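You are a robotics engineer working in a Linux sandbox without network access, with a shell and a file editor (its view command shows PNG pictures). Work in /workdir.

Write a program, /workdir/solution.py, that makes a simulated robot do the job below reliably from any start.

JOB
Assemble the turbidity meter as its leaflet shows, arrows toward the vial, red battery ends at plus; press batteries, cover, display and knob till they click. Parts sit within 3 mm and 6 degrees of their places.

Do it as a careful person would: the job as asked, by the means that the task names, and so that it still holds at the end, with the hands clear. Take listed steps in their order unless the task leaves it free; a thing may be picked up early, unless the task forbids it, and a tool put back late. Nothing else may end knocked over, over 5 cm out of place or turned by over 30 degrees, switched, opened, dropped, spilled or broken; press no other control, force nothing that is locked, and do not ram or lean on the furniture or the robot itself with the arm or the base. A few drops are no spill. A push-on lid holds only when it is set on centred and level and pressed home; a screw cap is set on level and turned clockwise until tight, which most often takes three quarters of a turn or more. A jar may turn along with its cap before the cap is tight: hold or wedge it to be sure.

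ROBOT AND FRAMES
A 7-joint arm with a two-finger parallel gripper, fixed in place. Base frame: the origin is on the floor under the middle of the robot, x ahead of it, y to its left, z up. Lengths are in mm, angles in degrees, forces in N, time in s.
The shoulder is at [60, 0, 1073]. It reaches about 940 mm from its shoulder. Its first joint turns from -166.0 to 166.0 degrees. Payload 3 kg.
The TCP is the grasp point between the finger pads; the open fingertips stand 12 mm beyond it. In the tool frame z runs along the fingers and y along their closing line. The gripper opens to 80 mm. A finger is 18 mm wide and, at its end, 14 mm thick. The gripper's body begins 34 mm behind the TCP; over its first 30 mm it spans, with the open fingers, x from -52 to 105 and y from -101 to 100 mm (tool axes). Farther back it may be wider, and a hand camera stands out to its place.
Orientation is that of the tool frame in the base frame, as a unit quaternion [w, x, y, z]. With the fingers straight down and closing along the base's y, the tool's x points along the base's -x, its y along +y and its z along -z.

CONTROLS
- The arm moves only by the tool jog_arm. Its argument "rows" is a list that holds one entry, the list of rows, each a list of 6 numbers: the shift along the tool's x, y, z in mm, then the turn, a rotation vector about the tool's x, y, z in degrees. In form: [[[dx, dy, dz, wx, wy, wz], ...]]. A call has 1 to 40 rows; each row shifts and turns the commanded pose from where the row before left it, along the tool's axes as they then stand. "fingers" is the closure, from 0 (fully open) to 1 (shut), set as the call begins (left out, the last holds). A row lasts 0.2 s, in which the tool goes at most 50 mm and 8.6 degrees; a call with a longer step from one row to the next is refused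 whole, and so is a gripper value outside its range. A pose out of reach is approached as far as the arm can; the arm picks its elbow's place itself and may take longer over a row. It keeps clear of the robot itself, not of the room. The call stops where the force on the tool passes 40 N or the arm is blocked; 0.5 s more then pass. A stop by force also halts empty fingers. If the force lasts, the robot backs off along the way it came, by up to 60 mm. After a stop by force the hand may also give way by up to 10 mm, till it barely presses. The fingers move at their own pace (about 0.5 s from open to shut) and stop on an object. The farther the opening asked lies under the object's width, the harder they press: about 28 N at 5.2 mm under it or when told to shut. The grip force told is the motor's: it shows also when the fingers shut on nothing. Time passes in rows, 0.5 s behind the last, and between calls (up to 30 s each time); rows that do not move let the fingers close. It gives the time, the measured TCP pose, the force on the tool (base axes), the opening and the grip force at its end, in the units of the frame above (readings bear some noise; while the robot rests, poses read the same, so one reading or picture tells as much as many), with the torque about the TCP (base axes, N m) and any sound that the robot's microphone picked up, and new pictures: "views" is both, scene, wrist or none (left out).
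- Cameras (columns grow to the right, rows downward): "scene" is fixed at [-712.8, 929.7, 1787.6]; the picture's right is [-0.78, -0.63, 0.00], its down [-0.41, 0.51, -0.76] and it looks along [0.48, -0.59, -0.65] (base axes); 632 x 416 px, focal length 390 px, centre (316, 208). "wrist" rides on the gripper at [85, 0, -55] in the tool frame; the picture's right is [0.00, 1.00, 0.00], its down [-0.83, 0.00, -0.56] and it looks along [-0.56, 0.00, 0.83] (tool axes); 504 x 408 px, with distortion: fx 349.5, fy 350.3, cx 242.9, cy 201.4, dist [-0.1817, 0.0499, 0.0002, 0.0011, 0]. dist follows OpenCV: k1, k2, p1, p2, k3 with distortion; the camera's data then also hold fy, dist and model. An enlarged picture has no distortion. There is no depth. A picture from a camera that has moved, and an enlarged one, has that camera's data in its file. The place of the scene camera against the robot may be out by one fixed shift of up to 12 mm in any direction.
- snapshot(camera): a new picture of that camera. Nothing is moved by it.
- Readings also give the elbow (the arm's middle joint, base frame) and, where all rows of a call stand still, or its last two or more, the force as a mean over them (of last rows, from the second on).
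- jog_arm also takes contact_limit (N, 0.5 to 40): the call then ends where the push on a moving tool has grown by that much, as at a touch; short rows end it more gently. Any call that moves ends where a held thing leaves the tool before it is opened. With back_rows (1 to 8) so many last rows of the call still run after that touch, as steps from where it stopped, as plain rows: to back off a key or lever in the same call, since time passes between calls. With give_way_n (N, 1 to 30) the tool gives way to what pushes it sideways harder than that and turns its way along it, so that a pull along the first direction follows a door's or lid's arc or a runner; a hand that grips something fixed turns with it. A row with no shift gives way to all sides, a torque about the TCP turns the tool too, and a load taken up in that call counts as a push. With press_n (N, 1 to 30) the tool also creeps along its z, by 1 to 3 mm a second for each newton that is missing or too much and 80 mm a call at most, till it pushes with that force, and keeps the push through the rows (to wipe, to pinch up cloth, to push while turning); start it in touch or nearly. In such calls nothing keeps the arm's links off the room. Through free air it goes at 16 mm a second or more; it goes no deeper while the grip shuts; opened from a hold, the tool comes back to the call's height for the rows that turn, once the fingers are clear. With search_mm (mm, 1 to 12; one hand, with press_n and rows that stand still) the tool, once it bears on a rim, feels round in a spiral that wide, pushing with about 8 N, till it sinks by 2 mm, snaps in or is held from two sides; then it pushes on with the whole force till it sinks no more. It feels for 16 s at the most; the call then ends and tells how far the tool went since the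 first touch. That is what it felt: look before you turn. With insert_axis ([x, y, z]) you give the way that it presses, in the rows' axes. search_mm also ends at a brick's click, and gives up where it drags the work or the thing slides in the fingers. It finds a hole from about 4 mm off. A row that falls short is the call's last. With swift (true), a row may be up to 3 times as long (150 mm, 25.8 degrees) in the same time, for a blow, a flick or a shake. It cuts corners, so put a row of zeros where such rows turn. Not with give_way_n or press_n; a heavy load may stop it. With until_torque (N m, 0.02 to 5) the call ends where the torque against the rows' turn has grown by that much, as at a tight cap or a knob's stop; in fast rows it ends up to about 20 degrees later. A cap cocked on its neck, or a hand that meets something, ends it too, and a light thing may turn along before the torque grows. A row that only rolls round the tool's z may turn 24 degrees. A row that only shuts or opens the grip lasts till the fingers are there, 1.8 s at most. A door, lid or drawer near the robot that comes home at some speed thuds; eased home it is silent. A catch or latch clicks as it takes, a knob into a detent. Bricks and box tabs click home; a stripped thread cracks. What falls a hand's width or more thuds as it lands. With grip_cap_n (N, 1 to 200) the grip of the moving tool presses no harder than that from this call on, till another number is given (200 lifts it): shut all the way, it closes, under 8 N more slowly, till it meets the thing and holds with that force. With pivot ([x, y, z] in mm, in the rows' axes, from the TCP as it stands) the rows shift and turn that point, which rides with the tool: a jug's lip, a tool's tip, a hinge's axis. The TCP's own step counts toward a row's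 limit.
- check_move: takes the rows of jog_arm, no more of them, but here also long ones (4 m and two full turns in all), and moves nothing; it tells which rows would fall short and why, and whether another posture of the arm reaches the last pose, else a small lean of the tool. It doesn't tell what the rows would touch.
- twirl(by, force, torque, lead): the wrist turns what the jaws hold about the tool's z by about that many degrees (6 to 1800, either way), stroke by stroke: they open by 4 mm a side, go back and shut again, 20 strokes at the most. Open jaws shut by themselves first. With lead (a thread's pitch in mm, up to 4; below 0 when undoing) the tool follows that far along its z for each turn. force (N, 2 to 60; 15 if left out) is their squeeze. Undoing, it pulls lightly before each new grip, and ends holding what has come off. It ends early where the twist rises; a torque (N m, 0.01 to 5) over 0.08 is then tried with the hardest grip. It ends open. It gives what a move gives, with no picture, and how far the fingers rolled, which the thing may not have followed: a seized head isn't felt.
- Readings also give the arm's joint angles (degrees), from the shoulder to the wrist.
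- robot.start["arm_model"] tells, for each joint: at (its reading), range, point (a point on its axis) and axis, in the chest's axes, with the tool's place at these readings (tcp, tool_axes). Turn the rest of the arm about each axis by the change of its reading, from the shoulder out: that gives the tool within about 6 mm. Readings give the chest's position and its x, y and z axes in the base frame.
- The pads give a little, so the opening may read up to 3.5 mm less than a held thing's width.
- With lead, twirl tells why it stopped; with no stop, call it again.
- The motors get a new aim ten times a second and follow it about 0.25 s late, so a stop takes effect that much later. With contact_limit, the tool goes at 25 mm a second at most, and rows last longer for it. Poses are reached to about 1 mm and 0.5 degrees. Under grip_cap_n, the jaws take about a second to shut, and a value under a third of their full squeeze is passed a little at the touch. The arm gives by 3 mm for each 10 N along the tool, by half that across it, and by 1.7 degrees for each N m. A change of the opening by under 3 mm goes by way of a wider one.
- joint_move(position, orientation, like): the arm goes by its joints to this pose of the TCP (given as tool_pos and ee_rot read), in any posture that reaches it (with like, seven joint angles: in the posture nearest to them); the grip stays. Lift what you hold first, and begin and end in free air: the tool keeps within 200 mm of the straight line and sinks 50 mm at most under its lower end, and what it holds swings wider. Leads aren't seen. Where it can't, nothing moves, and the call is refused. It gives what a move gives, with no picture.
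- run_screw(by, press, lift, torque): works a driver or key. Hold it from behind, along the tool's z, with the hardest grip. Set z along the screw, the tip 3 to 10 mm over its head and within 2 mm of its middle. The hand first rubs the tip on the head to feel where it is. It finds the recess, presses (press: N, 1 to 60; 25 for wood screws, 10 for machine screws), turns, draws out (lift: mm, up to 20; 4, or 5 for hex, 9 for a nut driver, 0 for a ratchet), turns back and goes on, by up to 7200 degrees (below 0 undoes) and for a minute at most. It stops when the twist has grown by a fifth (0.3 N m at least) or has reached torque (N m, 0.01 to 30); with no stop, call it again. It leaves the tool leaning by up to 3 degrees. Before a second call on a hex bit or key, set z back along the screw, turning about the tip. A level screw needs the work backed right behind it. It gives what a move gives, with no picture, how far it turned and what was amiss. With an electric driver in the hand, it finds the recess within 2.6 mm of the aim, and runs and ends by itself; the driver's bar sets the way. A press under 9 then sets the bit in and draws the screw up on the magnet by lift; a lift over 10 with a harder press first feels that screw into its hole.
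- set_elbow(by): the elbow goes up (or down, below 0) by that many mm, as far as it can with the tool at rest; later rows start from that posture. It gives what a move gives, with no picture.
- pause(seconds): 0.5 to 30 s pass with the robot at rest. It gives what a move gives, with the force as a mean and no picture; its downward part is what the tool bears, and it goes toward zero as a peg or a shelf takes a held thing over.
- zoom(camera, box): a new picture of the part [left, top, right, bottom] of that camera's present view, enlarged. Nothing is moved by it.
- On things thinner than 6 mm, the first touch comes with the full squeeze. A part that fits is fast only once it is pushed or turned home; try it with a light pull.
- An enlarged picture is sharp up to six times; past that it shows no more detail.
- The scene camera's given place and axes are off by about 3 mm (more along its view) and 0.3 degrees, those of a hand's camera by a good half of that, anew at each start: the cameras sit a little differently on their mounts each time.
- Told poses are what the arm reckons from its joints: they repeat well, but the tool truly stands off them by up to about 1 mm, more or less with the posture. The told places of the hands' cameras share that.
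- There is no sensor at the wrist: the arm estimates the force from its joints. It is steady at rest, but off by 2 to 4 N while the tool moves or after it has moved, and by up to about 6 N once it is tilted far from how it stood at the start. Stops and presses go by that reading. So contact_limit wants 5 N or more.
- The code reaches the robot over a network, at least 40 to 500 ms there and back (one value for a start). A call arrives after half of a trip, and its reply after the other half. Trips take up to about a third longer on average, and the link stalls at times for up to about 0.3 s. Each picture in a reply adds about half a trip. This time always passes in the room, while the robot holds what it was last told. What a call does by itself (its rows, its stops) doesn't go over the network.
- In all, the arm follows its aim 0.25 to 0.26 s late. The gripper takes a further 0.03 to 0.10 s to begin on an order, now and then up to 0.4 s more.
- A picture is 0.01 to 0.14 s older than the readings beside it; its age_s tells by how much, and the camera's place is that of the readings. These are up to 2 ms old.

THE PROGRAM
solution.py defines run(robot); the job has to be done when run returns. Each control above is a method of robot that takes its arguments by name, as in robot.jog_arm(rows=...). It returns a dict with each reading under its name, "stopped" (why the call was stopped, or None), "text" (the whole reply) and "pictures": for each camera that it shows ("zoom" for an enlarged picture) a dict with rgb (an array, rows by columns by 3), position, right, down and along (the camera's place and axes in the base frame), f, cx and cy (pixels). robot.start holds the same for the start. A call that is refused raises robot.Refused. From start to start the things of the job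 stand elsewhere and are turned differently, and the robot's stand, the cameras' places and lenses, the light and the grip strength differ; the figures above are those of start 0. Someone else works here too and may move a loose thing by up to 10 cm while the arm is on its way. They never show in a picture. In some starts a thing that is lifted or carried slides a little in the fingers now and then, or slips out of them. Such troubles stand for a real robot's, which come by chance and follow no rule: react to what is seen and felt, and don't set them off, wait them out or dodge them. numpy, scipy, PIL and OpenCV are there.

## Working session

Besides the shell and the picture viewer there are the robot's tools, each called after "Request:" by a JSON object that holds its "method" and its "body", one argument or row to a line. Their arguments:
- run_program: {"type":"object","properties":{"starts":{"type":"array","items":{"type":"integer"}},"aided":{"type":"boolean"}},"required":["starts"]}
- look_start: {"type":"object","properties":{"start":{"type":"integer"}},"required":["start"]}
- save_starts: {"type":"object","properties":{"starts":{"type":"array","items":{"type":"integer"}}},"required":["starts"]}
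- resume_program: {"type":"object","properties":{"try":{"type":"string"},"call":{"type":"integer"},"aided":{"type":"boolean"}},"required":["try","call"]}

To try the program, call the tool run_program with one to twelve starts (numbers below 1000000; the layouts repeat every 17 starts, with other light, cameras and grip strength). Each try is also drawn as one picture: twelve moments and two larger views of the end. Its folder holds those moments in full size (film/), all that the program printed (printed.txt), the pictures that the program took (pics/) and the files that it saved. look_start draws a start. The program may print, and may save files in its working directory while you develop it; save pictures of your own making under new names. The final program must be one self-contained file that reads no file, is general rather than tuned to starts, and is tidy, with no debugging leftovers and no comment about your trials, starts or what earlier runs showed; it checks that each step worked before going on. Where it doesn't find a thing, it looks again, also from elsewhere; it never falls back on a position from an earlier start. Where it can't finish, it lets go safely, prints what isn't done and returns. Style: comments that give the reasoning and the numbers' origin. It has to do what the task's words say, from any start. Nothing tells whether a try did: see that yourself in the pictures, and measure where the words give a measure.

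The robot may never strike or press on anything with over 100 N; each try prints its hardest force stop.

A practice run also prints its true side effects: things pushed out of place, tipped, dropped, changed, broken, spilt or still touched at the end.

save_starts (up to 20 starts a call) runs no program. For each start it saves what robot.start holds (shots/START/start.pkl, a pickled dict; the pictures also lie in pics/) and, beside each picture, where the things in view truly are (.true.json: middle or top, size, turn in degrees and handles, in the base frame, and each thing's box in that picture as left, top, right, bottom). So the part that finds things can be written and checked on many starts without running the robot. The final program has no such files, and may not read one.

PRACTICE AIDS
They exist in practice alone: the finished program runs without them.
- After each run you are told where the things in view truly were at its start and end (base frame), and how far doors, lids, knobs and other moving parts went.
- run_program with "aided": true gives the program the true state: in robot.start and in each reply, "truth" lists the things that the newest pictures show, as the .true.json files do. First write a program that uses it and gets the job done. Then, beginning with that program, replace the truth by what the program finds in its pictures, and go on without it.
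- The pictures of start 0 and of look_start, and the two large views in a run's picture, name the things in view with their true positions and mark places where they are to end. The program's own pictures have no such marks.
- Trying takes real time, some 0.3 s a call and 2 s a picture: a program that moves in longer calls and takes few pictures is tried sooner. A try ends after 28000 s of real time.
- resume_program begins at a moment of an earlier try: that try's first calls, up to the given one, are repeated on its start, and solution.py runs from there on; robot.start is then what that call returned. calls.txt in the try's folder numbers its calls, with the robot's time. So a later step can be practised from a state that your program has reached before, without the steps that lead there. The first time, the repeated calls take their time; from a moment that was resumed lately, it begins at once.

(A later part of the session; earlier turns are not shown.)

```bash
cd /workdir; ls; wc -l src/*.py; cat dev/mi.sh; cat dev/inj.py; cat dev/tail.py
```

```text
__pycache__
dev
pics
runs
shots
solution.py
src
start0
  157 src/10_geometry.py
  121 src/20_models.py
  135 src/30_view.py
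  117 src/40_meter.py
  494 src/50_parts.py
  166 src/60_arm.py
  182 src/70_plan.py
  543 src/80_job.py
 1915 total
cd /workdir; (cat src/*.py dev/tail.py; echo "N_INJ=$1; OVER=$2"; cat dev/inj.py) > solution.py; python -m py_compile solution.py


# ---- dev only: injected slips
import random
_jog=Arm.jog; INJ=dict(left=N_INJ,rng=None,seen=None)
def _injected(self,poses,**o):
    s=A[0]
    if INJ['rng'] is None:
        INJ['rng']=random.Random(str(self.robot.start['pictures']['wrist']['f'])); INJ['steps']=INJ['rng'].sample(range(11),N_INJ)
    n=len(s.fitted)
    if s.held and not o and len(poses)>10 and n in INJ['steps']:
        loc=[apply(inverse(s.meter),p[:3,3]) for p in poses]
        ks=[k for k in range(3,len(poses)-2) if (abs(loc[k][0])<120 and abs(loc[k][1])<62) or not OVER]
        if ks:
            INJ['steps'].remove(n); k=INJ['rng'].choice(ks); log('!! INJECT',s.held.kind.name,loc[k].round())
            _jog(self,poses[:k+1]); _jog(self,poses[k+1:k+3],fingers=1-(self.opening+5)/80); self.set_opening(0)
            return False
    return _jog(self,poses,**o)
Arm.jog=_injected


# ---- dev only
import pickle,traceback,re
KN={'lamp block':LAMP,'sensor block':SENSOR,'lens block':LENS,'sealed sample vial':VIAL,'light hood':HOOD,'green battery':BATTERY,'battery cover':COVER,'display module':DISPLAY,'zero knob':KNOB,'battery rest':REST}
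np.set_printoptions(precision=2,suppress=True,linewidth=200)
LOG=open('log.txt','w'); VIEWS=[]; A=[None]
def log(*a): print(*a,file=LOG,flush=True)
class Spy:
    def __init__(s,r): s.r=r; s.start=r.start; s.Refused=r.Refused; s.n=0; s.last=[]
    def __getattr__(s,name):
        def f(**k):
            rep=getattr(s.r,name)(**k); s.n+=1
            if 'truth' in rep and name in('zoom','snapshot'): s.last=rep['truth']
            kk={a:(round(b,2) if isinstance(b,float) else b) for a,b in k.items() if a not in('rows','insert_axis')}
            if name=='jog_arm':
                ex=[p for p in rep['text'].split('\n') if p.split(':')[0] not in ('time_s','tool_pos','ee_rot','contact_force','mean force','ft_torque','opening','finger_force','joint angles','elbow','chest position','chest axes') and not p.startswith('joints allow')]
                ex=' '.join(ex).replace('the force on the tool changed by as much as was asked; the commanded pose now lies on the row\'s line, as far along as the tool got','TOUCH')
                log('   %d r%d'%(s.n,len(k['rows'][0])),kk or '',rep['time_s'],rep['tool_pos'],rep['contact_force'],rep['opening'],[int(q) for q in rep['joint angles']],ex)
            elif name in('set_elbow','joint_move'): log('   %d'%s.n,name,rep['tool_pos'],[int(q) for q in rep['joint angles']],rep['stopped'])
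            elif name=='check_move' and 'would fall short' in rep: log('   %d'%s.n,rep['text'])
            return rep
        return f
def _wrap(cls,name,before=None,after=None):
    f=getattr(cls,name)
    def g(self,*a,**k):
        c=before(self,*a,**k) if before else None
        try: r=f(self,*a,**k)
        except Setback as e:
            if not hasattr(e,'seen'): e.seen=1; log('!! SETBACK in',name,e)
            raise
        if after: after(self,r,c,*a,**k)
        return r
    setattr(cls,name,g)
TAG=['']
def _keep(self,v,c,*a,**k):
    s=A[0]; VIEWS.append((TAG[0],dict(v.__dict__,smooth=None,rgb=v.rgb.astype(np.uint8),truth=self.robot.last,call=self.robot.n)))
_wrap(Arm,'zoom',after=_keep); _wrap(Arm,'snapshot',after=_keep)
def _truth(s,th):
    c=[t for t in s.arm.robot.last if KN.get(t['name']) is th.kind]
    if not c: return ''
    t=min(c,key=lambda t:np.linalg.norm(th.where[:3,3]-t['centre']))
    return 'err %s yaw %.0f tilt %s'%(th.where[:3,3]-t['centre'],wrap(heading(th.where[:3,0])-t['yaw']) if th.kind.period else 0,t['tilt'])
def _tag(t):
    def f(s,*a,**k):
        th=a[0] if a and isinstance(a[0],Thing) else s.held
        TAG[0]=t+(' '+th.kind.name if th else '')
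        return (th.where.copy() if th else None,s.grip.hold.copy() if s.grip else None)
    return f
def _note(s,th,start=None):
    VIEWS[-1][1].update(kind=th.kind.name,where=th.where.copy(),start=start)
def _loc(s,th): return apply(inverse(s.meter),th.where[:3,3]).round().astype(int).tolist()
_wrap(Assembler,'calibrate',_tag('cal'),lambda s,r,c:log('calibrated',r,s.meter[:3,3],s.arm.mount.shift,s.arm.mount.offset[:3,3],s.white))
_wrap(Assembler,'survey',_tag('survey'),lambda s,r,c,*a:log('survey',len(s.loose),[(t.kind.name[:4],*_loc(s,t)) for t in s.loose],'leaflet',apply(inverse(s.meter),s.leaflet[:3,3])))
_wrap(Assembler,'measure_loose',_tag('hover'),lambda s,r,c,th:(_note(s,th,c[0]),log(' hover',th.kind.name,'#%d'%(len(VIEWS)-1),th.where[:3,3]-c[0][:3,3],_truth(s,th))))
_wrap(Assembler,'measure_held',_tag('held'),lambda s,r,c:(_note(s,s.held,c[1]),log(' held #%d'%(len(VIEWS)-1),s.grip.hold[:3,3]-c[1][:3,3],turn_vector(s.grip.hold[:3,:3]@c[1][:3,:3].T),_truth(s,s.held))))
_wrap(Assembler,'meter_here',_tag('meter'),lambda s,r,c:log(' meter',r[:3,3]-s.meter[:3,3]))
_wrap(Assembler,'assemble',lambda s,st:log('=====',st.name),lambda s,r,c,st:log(' done',_truth(s,s.fitted[st]) if st in s.fitted else 'not yet'))
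_wrap(Assembler,'let_go',lambda s:TAG.__setitem__(0,'left '+s.grip_kind))
_wrap(Assembler,'move_aside',lambda s,t,*a:log(' ASIDE',t.kind.name))
_wrap(Assembler,'inspect',_tag('inspect'),lambda s,r,c,th:log(' inspect',th.kind.name,'#%d'%(len(VIEWS)-1),_loc(s,th),'z axis',th.where[:3,2],_truth(s,th)))
_wrap(Assembler,'press',None,lambda s,r,c,st:log(' pressed',r))
_wrap(Assembler,'measure_seated',None,lambda s,r,c,st:log(' seated #%d'%(len(VIEWS)-1),None if r is None else (inverse(s.meter@st.place)@r)[:3,3]))
def _plan(s,r,c,thing,goals,nimble=False):
    s.grip_kind=thing.kind.name
    if r is None: log(' plan none',thing.kind.name,_loc(s,thing))
    else:
        g,goal=r; a,b=g.tool(g.where),g.tool(goal.where)
        log(' plan',thing.kind.name,_loc(s,thing),'w %.0f o %.0f cost %.1f+%.1f yaw %.0f->%.0f lean %.0f->%.0f drop %.0f'%(g.width,g.opening,g.cost,goal.cost,hand_yaw(a)-s.ahead,hand_yaw(b)-s.ahead,angle_between(a[:3,2],-UP),angle_between(b[:3,2],-UP),goal.drop),apply(inverse(s.meter),goal.where[:3,3]).round() if nimble else '','up %.1f'%goal.where[2,2] if nimble else '')
_wrap(Assembler,'choose',None,_plan)
_ist=is_still_there
def is_still_there(scan,th):
    VIEWS[-1]=('last '+th.kind.name,VIEWS[-1][1]); _note(A[0],th); log(' last #%d %.2f'%(len(VIEWS)-1,support(scan,th.kind,th.where,2.5)[0]),_truth(A[0],th)); return _ist(scan,th)
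_sh=see_held
def see_held(scan,kind,hold,sl):
    r=_sh(scan,kind,hold,sl); VIEWS[-1][1].update(seen=r); log(' seen',r[:3,3]-hold[:3,3],turn_vector(r[:3,:3]@hold[:3,:3].T)[1].round(1)); return r
def _tt(s,r,c,*a):
    T={(t['name'],tuple(t['centre'])):t for _,d in VIEWS[c:] for t in d['truth'] if t['name'] in KN}.values()
    miss=[(t['name'],apply(inverse(s.meter),t['centre']).round().tolist(),t['tilt']) for t in T if min([np.linalg.norm(o.where[:3,3]-t['centre']) for o in s.others() if o.kind is KN[t['name']]],default=99)>5]
    if miss: log(' MISSED',miss)
_wrap(Assembler,'survey',lambda s,*a:len(VIEWS),_tt)
_init=Assembler.__init__
def _i(s,robot): A[0]=s; _init(s,robot)
Assembler.__init__=_i
_run=run
def run(robot):
    try: _run(Spy(robot))
    except Exception as e: log(traceback.format_exc()); print('CRASH',repr(e))
    finally: s=A[0]; pickle.dump(VIEWS,open('views.pkl','wb')); pickle.dump((s.meter,s.white,s.leaflet),open('M.pkl','wb'))
```

```bash
cd /workdir; cat src/10_geometry.py src/20_models.py
```

```text
"""Assemble the turbidity meter in the order of its leaflet.

The hand camera finds the meter, calibrates itself on the meter's sockets and maps the loose
parts. Each part is then measured close up, gripped where a collision model of the hand allows,
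measured again in the fingers, lined up with its place, put in, pressed where it has to click,
and checked in a picture.

Lengths are in mm, angles in degrees, forces in N. Poses are 4 x 4 matrices in the robot's base
frame unless a name says otherwise. The meter's frame has its origin in the middle of the
housing's top, x toward the battery bay, y toward the leaflet and z up. A part's frame has its
origin in the middle of the part and the meter's axes when the part is in place (the 90-degree
and the straight-through sensor are turned). All sizes were measured in enlarged pictures.
"""
import itertools
import math

import cv2
import numpy as np
from scipy.ndimage import map_coordinates
from scipy.optimize import least_squares
from scipy.spatial.transform import Rotation

# ---------------------------------------------------------------------------------------------
# Geometry
# ---------------------------------------------------------------------------------------------

UP = np.array([0.0, 0.0, 1.0])


def turn(x=0.0, y=0.0, z=0.0):
    """The rotation matrix of a rotation vector."""
    return Rotation.from_rotvec([x, y, z], degrees=True).as_matrix()


def turn_vector(rotation):
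    return Rotation.from_matrix(rotation).as_rotvec(degrees=True)


def pose(position=(0, 0, 0), rotation=np.eye(3)):
    matrix = np.eye(4)
    matrix[:3, :3], matrix[:3, 3] = rotation, position
    return matrix


def inverse(matrix):
    return pose(-matrix[:3, :3].T @ matrix[:3, 3], matrix[:3, :3].T)


def apply(matrix, points):
    return np.asarray(points, float) @ matrix[:3, :3].T + matrix[:3, 3]


def shifted(matrix, by):
    return pose(matrix[:3, 3] + by, matrix[:3, :3])


def raised(matrix, by):
    return shifted(matrix, UP * by)


def is_near(a, b, shift, angle):
    gap = inverse(a) @ b
    return np.linalg.norm(gap[:3, 3]) < shift and np.linalg.norm(turn_vector(gap[:3, :3])) < angle


def heading(vector):
    return math.degrees(math.atan2(vector[1], vector[0]))


def wrap(angle):
    return (angle + 180.0) % 360.0 - 180.0


def angle_between(a, b):
    cosine = np.dot(a, b) / (np.linalg.norm(a) * np.linalg.norm(b))
    return math.degrees(math.acos(np.clip(cosine, -1, 1)))


def rectangle(x, y, width, depth):
    """Corners, counterclockwise."""
    return np.array([[-1, -1], [1, -1], [1, 1], [-1, 1]]) * [width / 2, depth / 2] + [x, y]


def circle(x, y, diameter, count=48):
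    angles = np.linspace(0, 2 * np.pi, count, endpoint=False)
    return np.c_[np.cos(angles), np.sin(angles)] * diameter / 2 + [x, y]


def at_height(outline, z):
    return np.c_[outline, np.full(len(outline), float(z))]


def along_outline(corners, spacing, lengths=None):
    """Evenly spaced points on a closed polygon, and the number of the side each lies on."""
    sides = np.roll(corners, -1, axis=0) - corners
    lengths = np.linalg.norm(sides, axis=1) if lengths is None else lengths
    ends = np.cumsum(lengths)
    count = max(4, int(ends[-1] / spacing))
    places = (np.arange(count) + 0.5) * ends[-1] / count
    side = np.searchsorted(ends, places)
    share = 1 - (ends[side] - places) / lengths[side]
    return corners[side] + share[:, None] * sides[side], side


class Box:
    """A solid box. Its edges may be rounded, which draws its outline in a little."""

    def __init__(self, centre, size, colour=None, rounding=0.0):
        self.centre, self.half = np.array(centre, float), np.array(size) / 2
        self.colour, self.rounding = colour, rounding
        signs = np.array(list(itertools.product((-1, 1), repeat=3)))
        ball = np.array([d for d in itertools.product((0, 1, 2), repeat=3) if any(d)], float)
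        ball = np.unique(np.round(ball / np.linalg.norm(ball, axis=1)[:, None], 6), axis=0)
        corner = self.half - rounding + rounding * ball if rounding else self.half[None]
        self.vertices = (signs[:, None] * corner[None]).reshape(-1, 3) + self.centre

    def distance(self, points):
        """Signed distance from the surface."""
        over = np.ascontiguousarray((np.abs(points - self.centre) - self.half).T)
        return np.linalg.norm(np.maximum(over, 0), axis=0) + np.minimum(over.max(axis=0), 0)

    def surface(self, spacing):
        lines = [np.linspace(-h, h, math.ceil(2 * h / spacing) + 1) for h in self.half]
        grid = np.stack(np.meshgrid(*lines), axis=-1).reshape(-1, 3)
        return grid[(np.abs(grid) > self.half - 1e-6).any(axis=1)] + self.centre

    def above(self, z):
        cut = UP * max(z - self.centre[2] + self.half[2], 0)
        return Box(self.centre + cut / 2, 2 * self.half - cut, self.colour, self.rounding)


class Cylinder:
    """A solid cylinder that reaches from low to high along one of the axes."""

    def __init__(self, diameter, low, high, colour=None, axis=2):
        self.radius, self.low, self.high, self.colour = diameter / 2, low, high, colour
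        self.axis = axis
        self.vertices = self.rings((low, high), 48)

    def rings(self, levels, count):
        points = np.vstack([at_height(circle(0, 0, 2 * self.radius, count), z) for z in levels])
        return np.roll(points, self.axis + 1, axis=1)

    def distance(self, points):
        local = np.roll(points, -self.axis - 1, axis=-1)
        radial = np.hypot(local[..., 0], local[..., 1]) - self.radius
        axial = np.maximum(self.low - local[..., 2], local[..., 2] - self.high)
        return (np.hypot(np.maximum(radial, 0), np.maximum(axial, 0))
                + np.minimum(np.maximum(radial, axial), 0))

    def surface(self, spacing):
        levels = np.linspace(self.low, self.high, math.ceil((self.high - self.low) / spacing) + 1)
        return self.rings(levels, math.ceil(2 * np.pi * self.radius / spacing))

    def above(self, z):
        return Cylinder(2 * self.radius, max(self.low, z), self.high, self.colour)


# ---------------------------------------------------------------------------------------------
# The meter and its parts
# ---------------------------------------------------------------------------------------------

HOUSING = (212.0, 95.9)
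HOUSING_HEIGHT = 26.0
TABLE = (800.0, 400.0)          # the part of the table round the meter that is searched
TABLE_HEIGHT = 740.0            # only the first guess; the height is fitted with the meter's pose
SOCKET_DEPTH = 18.0
CLIP_HEIGHT = 6.0               # how far above its place a battery lies on its clips till it is pressed
REST_HEIGHT = 6.0
# The openings in the housing's top. The sockets are 0.5 mm wider on each side than their parts.
OPENINGS = {
    "bay": rectangle(67, 0, 52.5, 62),
    "lens": rectangle(-64, -14, 13, 27),
    "lamp": rectangle(-89, -14, 23, 23),
    "side sensor": rectangle(-37, 23, 23, 23),
    "through sensor": rectangle(0, -14, 23, 23),
    "vial": circle(-37, -14, 26.2),
}
HEADER = Box((-79, 28, 2.5), (24, 4.6, 5))      # takes the display
SHAFT = Box((9, 27, 4), (6, 6, 8))              # takes the knob
ARROW = np.array([[-8, -2.35], [0.2, -2.35], [0.2, -7.1], [9, 0], [0.2, 7.1], [0.2, 2.35],
                  [-8, 2.35]])
SCREEN = rectangle(0, 3.15, 37.4, 12.9)


class Sign:
    """A mark on a flat face by which a part's ends or sides can be told apart.

    The face lies at a distance along the z of a frame that is turned by rotation.
    """

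    def __init__(self, mark, face, distance, rotation=np.eye(3)):
        def within(outline, points):
            return np.array([cv2.pointPolygonTest(outline.astype(np.float32), (x, y), False) > 0
                             for x, y in points])

        grid = np.array(list(itertools.product(np.arange(-22, 22, 0.7), repeat=2)))
        grid = grid[within(face, grid)]
        self.points, self.marked = at_height(grid, distance) @ rotation.T, within(mark, grid)
        self.normal = rotation[:, 2]


class Kind:
    """One kind of part: its convex solids, the marks printed on its top, and its signs."""

    def __init__(self, name, solids, marks=(), signs=(), period=360, depths=(14, 10)):
        self.name, self.solids, self.marks, self.signs = name, solids, marks, signs
        self.depths = depths        # how far below its top the fingertips may reach, best first
        self.period = period        # the turn about its z that leaves it the same; 0 if round
        self.vertices = np.vstack([solid.vertices for solid in solids])
        self.size = np.ptp(self.vertices, axis=0)

    def seen_from(self, eye):
        """The solids that show in a picture, the nearest first."""
        return sorted((s for s in self.solids if s.colour), key=lambda solid: solid.distance(eye))

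    def above(self, z):
        """What shows of the part when it is sunk in a socket up to z."""
        return Kind(self.name, [solid.above(z) for solid in self.solids], self.marks)


def arrow_block(name, colour):
    return Kind(name, [Box((0, 0, 0), (22, 22, 36), colour, 1.0)], [(at_height(ARROW, 18), "white")],
                [Sign(ARROW, rectangle(0, 0, 19, 19), 18)])


BATTERY = Kind("battery", [Cylinder(14.2, -25, 11.7, "green", axis=0),
                           Cylinder(14.2, 11.7, 25, "red", axis=0)], depths=(12,))
COVER = Kind("cover", [Box((0, 0, -5.6), (62, 72, 2.8), "grey", 0.6),
                       Box((0, 0, 1.4), (30, 12, 11.2), "grey", 1.0)], period=180, depths=(8.5,))
DISPLAY = Kind("display", [Box((0, 0, 0), (44, 26, 14), "teal", 0.7)],
               [(at_height(rectangle(0, 0, 42.6, 24.6), 7), "black"), (at_height(SCREEN, 7), "screen")],
               [Sign(SCREEN, rectangle(0, 0, 41, 23), 7)], depths=(11,))
KNOB = Kind("knob", [Cylinder(19.4, -8, 8, "orange")], period=0, depths=(10.5,),
            signs=[Sign(circle(0, 0, 7), circle(0, 0, 15), 8, turn(x=180))])
LENS = Kind("lens block", [Box((0, 0, 0), (12, 26, 36), "yellow", 1.0)], period=180,
            signs=[Sign(circle(7.5, 0, 14), rectangle(0, 0, 33, 23), 6, turn(z=yaw) @ turn(y=90))
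                   for yaw in (0, 180)])
LAMP = arrow_block("lamp block", "red")
SENSOR = arrow_block("sensor block", "blue")
# The vial's glass hardly shows; the sample in it and the cap do.
VIAL = Kind("vial", [Cylinder(24.4, -29, 17), Cylinder(21.8, -27, 11.2, "sample"),
                     Cylinder(23.0, 16.5, 28.8, "white")], period=0, depths=(19,))
HOOD = Kind("hood", [Cylinder(35, -22, 22, "black")], period=0, depths=(19,),
            signs=[Sign(circle(0, 0, 28.5), circle(0, 0, 33.5), 22, turn(x=180))])
HOUSING_KIND = Kind("housing", [Box((0, 0, -HOUSING_HEIGHT / 2), (*HOUSING, HOUSING_HEIGHT))])
REST = Kind("battery rest", [Box((0, 0, -1), (32, 72, 4), "grey")], period=180)

# The leaflet's sheet, in a frame in the middle of its lower edge with z up along the sheet.
LEAFLET = Kind("leaflet", [Box((0, 0, 161.5), (420, 0.2, 323), "paper")])
LEAFLET_LEAN = 35.0


class Step:
    """One part's place in the meter, and the way into it."""

    def __init__(self, name, kind, place, yaw=0, entry=SOCKET_DEPTH, drops=(0,), clicks=False):
        self.name, self.kind, self.place = name, kind, pose(place, turn(z=yaw))
        self.entry = entry          # the height above its place at which the part first meets the meter
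        self.drops = drops          # the heights above its place at which it may be let go
        self.clicks = clicks


# The leaflet's order. The bay is too narrow for the fingers, so a battery is let go with the
# fingertips just above the housing. A block that is 11 mm deep in its socket slides home by itself.
STEPS = [
    Step("rear battery", BATTERY, (67, 13, -9), entry=16, drops=(15.5, 19), clicks=True),
    Step("front battery", BATTERY, (67, -13, -9), entry=16, drops=(15.5, 19), clicks=True),
    Step("cover", COVER, (67, 0, 7), entry=4, clicks=True),
    Step("display", DISPLAY, (-79, 28, 7), entry=5, clicks=True),
    Step("knob", KNOB, (9, 27, 8), entry=8, clicks=True),
    Step("lens", LENS, (-64, -14, 0), drops=(0, 8)),
    Step("lamp", LAMP, (-89, -14, 0), drops=(0, 8)),
    Step("side sensor", SENSOR, (-37, 23, 0), -90, drops=(0, 8)),
    Step("through sensor", SENSOR, (0, -14, 0), 180, drops=(0, 8)),
    Step("vial", VIAL, (-37, -14, 8), entry=21, drops=(3.5,)),
    Step("hood", HOOD, (-37, -14, 22), entry=40),
]
```

Request:
{"method": "run_program", "body": {
  "starts": [120,121,122,123,124,125],
  "aided": true
}}

```text
start 120: the program ran to its end; ended at 909 s after 530 calls; force stops 0; side effects: none; picture: runs/020_start120/film.png
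truly, at the start (base frame, mm): lamp block middle [188.0, 491.0, 758.0], turned 68.0 degrees; sensor block middle [317.0, 585.0, 758.0], turned 159.0 degrees; sensor block middle [145.0, 517.0, 758.0], turned 12.0 degrees; lens block middle [214.0, 687.0, 758.0], turned 11.0 degrees; sealed sample vial middle [521.0, 331.0, 769.0], turned -155.0 degrees; light hood middle [644.0, 340.0, 762.0], turned 125.0 degrees; green battery middle [469.0, 197.0, 747.0], turned 118.0 degrees; green battery middle [550.0, 197.0, 747.0], turned 15.0 degrees; battery cover middle [419.0, 305.0, 747.0], turned -88.0 degrees; display module middle [291.0, 430.0, 747.0], turned -41.0 degrees; battery rest middle [508.0, 247.0, 743.0], turned -45.0 degrees; leaflet middle [518.0, 604.0, 873.0], turned -44.0 degrees
truly, at the end (base frame, mm): lamp block middle [322.0, 534.0, 766.0], turned -44.0 degrees; sensor block middle [384.0, 471.0, 766.0], turned 134.0 degrees; sensor block middle [385.0, 524.0, 766.0], turned -135.0 degrees; lens block middle [339.0, 517.0, 766.0], turned 135.0 degrees; light hood middle [359.0, 498.0, 788.0], turned 126.0 degrees; battery cover middle [442.0, 433.0, 773.0], turned -45.0 degrees; display module middle [359.0, 556.0, 773.0], turned -45.0 degrees; zero knob middle [420.0, 494.0, 774.0], turned -15.0 degrees; leaflet middle [518.0, 604.0, 873.0], turned -44.0 degrees; battery rest middle [508.0, 247.0, 743.0], turned -45.0 degrees
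rear battery: the robot refused jog_arm (row 1 steps farther than a row can; nothing moved); looking again.
display: the sensor block has moved; looking again.
lens: the lens block is not in the fingers; looking again.
through sensor: the sensor block is not in the fingers; looking again.
vial: the vial is not in the fingers; looking again.
The meter is assembled.

start 121: the program ran to its end; ended at 902 s after 538 calls; force stops 0; side effects: none; picture: runs/020_start121/film.png
truly, at the start (base frame, mm): lamp block middle [460.0, 451.0, 758.0], turned 43.0 degrees; sensor block middle [226.0, 763.0, 758.0], turned -24.0 degrees; sensor block middle [324.0, 468.0, 758.0], turned -171.0 degrees; lens block middle [279.0, 651.0, 758.0], turned 59.0 degrees; sealed sample vial middle [496.0, 416.0, 769.0], turned -97.0 degrees; light hood middle [612.0, 378.0, 762.0], turned -116.0 degrees; green battery middle [556.0, 265.0, 747.0], turned 51.0 degrees; green battery middle [421.0, 333.0, 747.0], turned 61.0 degrees; battery cover middle [386.0, 401.0, 747.0], turned -41.0 degrees; display module middle [250.0, 707.0, 747.0], turned 134.0 degrees; zero knob middle [124.0, 639.0, 748.0], turned 50.0 degrees; battery rest middle [502.0, 310.0, 743.0], turned -41.0 degrees
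truly, at the end (base frame, mm): lamp block middle [322.0, 604.0, 766.0], turned -45.0 degrees; sensor block middle [385.0, 542.0, 766.0], turned 135.0 degrees; sensor block middle [385.0, 594.0, 766.0], turned -134.0 degrees; lens block middle [339.0, 587.0, 766.0], turned 135.0 degrees; light hood middle [359.0, 568.0, 788.0], turned -113.0 degrees; battery cover middle [442.0, 504.0, 773.0], turned -45.0 degrees; display module middle [359.0, 627.0, 773.0], turned -45.0 degrees; zero knob middle [420.0, 564.0, 774.0], turned 53.0 degrees; leaflet middle [526.0, 667.0, 873.0], turned -44.0 degrees; battery rest middle [502.0, 310.0, 743.0], turned -41.0 degrees
rear battery: the battery is not in the fingers; looking again.
lens: the lens block is not in the fingers; looking again.
through sensor: the robot refused jog_arm (row 1 steps farther than a row can; nothing moved); looking again.
vial: the vial is not in the fingers; looking again.
The meter is assembled.

start 122: the program ran to its end; ended at 1433 s after 721 calls; force stops 0; side effects: none; picture: runs/020_start122/film.png
truly, at the start (base frame, mm): lamp block middle [696.0, 328.0, 758.0], turned 37.0 degrees; sensor block middle [706.0, 137.0, 758.0], turned -125.0 degrees; sensor block middle [628.0, 280.0, 758.0], turned -16.0 degrees; lens block middle [666.0, -54.0, 758.0], turned -102.0 degrees; sealed sample vial middle [810.0, -122.0, 769.0], turned -125.0 degrees; light hood middle [648.0, 93.0, 762.0], turned -2.0 degrees; green battery middle [665.0, -281.0, 747.0], turned 0.0 degrees; green battery middle [633.0, -312.0, 747.0], turned -3.0 degrees; battery cover middle [711.0, -165.0, 747.0], turned -3.0 degrees; display module middle [646.0, 168.0, 747.0], turned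 -28.0 degrees; zero knob middle [779.0, 127.0, 748.0], turned 116.0 degrees; battery rest middle [684.0, -235.0, 743.0], turned -90.0 degrees
truly, at the end (base frame, mm): lamp block middle [755.0, 100.0, 766.0], turned -90.0 degrees; sensor block middle [792.0, 48.0, 766.0], turned 180.0 degrees; sensor block middle [755.0, 10.0, 766.0], turned 91.0 degrees; lens block middle [755.0, 74.0, 766.0], turned -90.0 degrees; sealed sample vial middle [764.0, 53.0, 788.0], turned -124.0 degrees; light hood middle [648.0, 93.0, 762.0], turned -2.0 degrees; battery cover middle [769.0, -56.0, 773.0], turned -90.0 degrees; display module middle [797.0, 90.0, 773.0], turned -90.0 degrees; zero knob middle [796.0, 2.0, 774.0], turned 115.0 degrees; leaflet middle [941.0, -4.0, 873.0], turned -90.0 degrees; battery rest middle [684.0, -235.0, 743.0], turned -90.0 degrees
rear battery: the battery is not in the fingers; looking again.
lens: the lens block is not in the fingers; looking again.
through sensor: the sensor block is not in the fingers; looking again.
vial: the vial is not in the fingers; looking again.
vial: the vial is not where it was; looking again.
vial: the vial is not where it was; looking again.
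vial: no grip on the vial is clear; looking again.
vial: the vial is not where it was; looking again.
vial: the vial is not where it was; looking again.
vial: the vial is not where it was; looking again.
vial: no grip on the vial is clear; looking again.
Not done: vial, hood, because no grip on the vial is clear.

start 123: the program ran to its end; ended at 1292 s after 726 calls; force stops 0; side effects: none; picture: runs/020_start123/film.png
truly, at the start (base frame, mm): lamp block middle [307.0, 546.0, 758.0], turned -80.0 degrees; sensor block middle [320.0, 600.0, 758.0], turned -142.0 degrees; sensor block middle [217.0, 724.0, 758.0], turned 145.0 degrees; lens block middle [283.0, 789.0, 758.0], turned 141.0 degrees; sealed sample vial middle [533.0, 416.0, 769.0], turned -137.0 degrees; light hood middle [419.0, 455.0, 762.0], turned -81.0 degrees; green battery middle [710.0, 327.0, 747.0], turned 48.0 degrees; battery cover middle [635.0, 404.0, 747.0], turned -13.0 degrees; display module middle [293.0, 648.0, 747.0], turned 41.0 degrees; battery rest middle [579.0, 317.0, 743.0], turned -45.0 degrees
truly, at the end (base frame, mm): lamp block middle [393.0, 605.0, 766.0], turned -45.0 degrees; sensor block middle [455.0, 594.0, 766.0], turned -135.0 degrees; sensor block middle [456.0, 542.0, 766.0], turned 135.0 degrees; lens block middle [410.0, 588.0, 766.0], turned 135.0 degrees; sealed sample vial middle [429.0, 568.0, 774.0], turned -135.0 degrees; light hood middle [419.0, 455.0, 762.0], turned -81.0 degrees; battery cover middle [513.0, 504.0, 773.0], turned 135.0 degrees; display module middle [429.0, 627.0, 773.0], turned -45.0 degrees; zero knob middle [491.0, 564.0, 774.0], turned 30.0 degrees; leaflet middle [590.0, 675.0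, 873.0], turned -45.0 degrees; battery rest middle [579.0, 317.0, 743.0], turned -45.0 degrees
rear battery: the battery is not in the fingers; looking again.
lens: the lens block is not in the fingers; looking again.
through sensor: the sensor block is not in the fingers; looking again.
vial: the vial is not in the fingers; looking again.
vial: no grip on the vial is clear; looking again.
vial: the vial is not where it was; looking again.
vial: no grip on the vial is clear; looking again.
vial: no grip on the vial is clear; looking again.
vial: the vial is not where it was; looking again.
vial: no grip on the vial is clear; looking again.
vial: no grip on the vial is clear; looking again.
Not done: vial, hood, because no grip on the vial is clear.

start 124: the program ran to its end; ended at 931 s after 510 calls; force stops 0; side effects: none; picture: runs/020_start124/film.png
truly, at the start (base frame, mm): lamp block middle [293.0, 720.0, 758.0], turned -138.0 degrees; sensor block middle [337.0, 629.0, 758.0], turned 120.0 degrees; sensor block middle [390.0, 473.0, 758.0], turned 114.0 degrees; lens block middle [297.0, 516.0, 758.0], turned 108.0 degrees; sealed sample vial middle [590.0, 458.0, 769.0], turned -31.0 degrees; light hood middle [667.0, 312.0, 762.0], turned 5.0 degrees; green battery middle [653.0, 403.0, 747.0], turned 67.0 degrees; green battery middle [602.0, 251.0, 747.0], turned 153.0 degrees; battery cover middle [505.0, 394.0, 747.0], turned -173.0 degrees; display module middle [312.0, 796.0, 747.0], turned 61.0 degrees; zero knob middle [211.0, 590.0, 748.0], turned -40.0 degrees; battery rest middle [579.0, 318.0, 743.0], turned -45.0 degrees
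truly, at the end (base frame, mm): lamp block middle [392.0, 604.0, 766.0], turned -45.0 degrees; sensor block middle [455.0, 542.0, 766.0], turned 135.0 degrees; sensor block middle [455.0, 594.0, 766.0], turned -135.0 degrees; lens block middle [409.0, 587.0, 766.0], turned 135.0 degrees; light hood middle [430.0, 567.0, 788.0], turned 6.0 degrees; battery cover middle [513.0, 504.0, 773.0], turned 135.0 degrees; display module middle [429.0, 627.0, 773.0], turned -45.0 degrees; zero knob middle [491.0, 564.0, 774.0], turned -33.0 degrees; leaflet middle [586.0, 672.0, 873.0], turned -45.0 degrees; battery rest middle [579.0, 318.0, 743.0], turned -45.0 degrees
rear battery: the battery is not in the fingers; looking again.
lens: the lens block is not in the fingers; looking again.
through sensor: the sensor block is not in the fingers; looking again.
vial: the vial is not in the fingers; looking again.
The meter is assembled.

start 125: the program ran to its end; ended at 987 s after 528 calls; force stops 0; side effects: none; picture: runs/020_start125/film.png
truly, at the start (base frame, mm): lamp block middle [694.0, 239.0, 758.0], turned -2.0 degrees; sensor block middle [624.0, 139.0, 758.0], turned -105.0 degrees; sensor block middle [748.0, 398.0, 758.0], turned 105.0 degrees; lens block middle [753.0, 262.0, 758.0], turned 39.0 degrees; sealed sample vial middle [786.0, -92.0, 769.0], turned 164.0 degrees; light hood middle [818.0, -169.0, 762.0], turned -40.0 degrees; green battery middle [707.0, -204.0, 747.0], turned -18.0 degrees; green battery middle [631.0, -204.0, 747.0], turned -177.0 degrees; battery cover middle [646.0, 7.0, 747.0], turned -95.0 degrees; display module middle [726.0, -68.0, 747.0], turned 174.0 degrees; zero knob middle [778.0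, -13.0, 748.0], turned 23.0 degrees
truly, at the end (base frame, mm): lamp block middle [755.0, 200.0, 766.0], turned -92.0 degrees; sensor block middle [792.0, 148.0, 766.0], turned 179.0 degrees; sensor block middle [756.0, 111.0, 766.0], turned 90.0 degrees; lens block middle [755.0, 175.0, 766.0], turned 90.0 degrees; light hood middle [755.0, 148.0, 788.0], turned -42.0 degrees; battery cover middle [769.0, 44.0, 773.0], turned -90.0 degrees; display module middle [797.0, 190.0, 773.0], turned -90.0 degrees; zero knob middle [796.0, 102.0, 774.0], turned 33.0 degrees; leaflet middle [928.0, 183.0, 873.0], turned -90.0 degrees; battery rest middle [684.0, -135.0, 743.0], turned -90.0 degrees
rear battery: the battery is not in the fingers; looking again.
lens: the lens block is not in the fingers; looking again.
through sensor: the sensor block is not in the fingers; looking again.
vial: the robot refused jog_arm (row 1 steps farther than a row can; nothing moved); looking again.
The meter is assembled.
```

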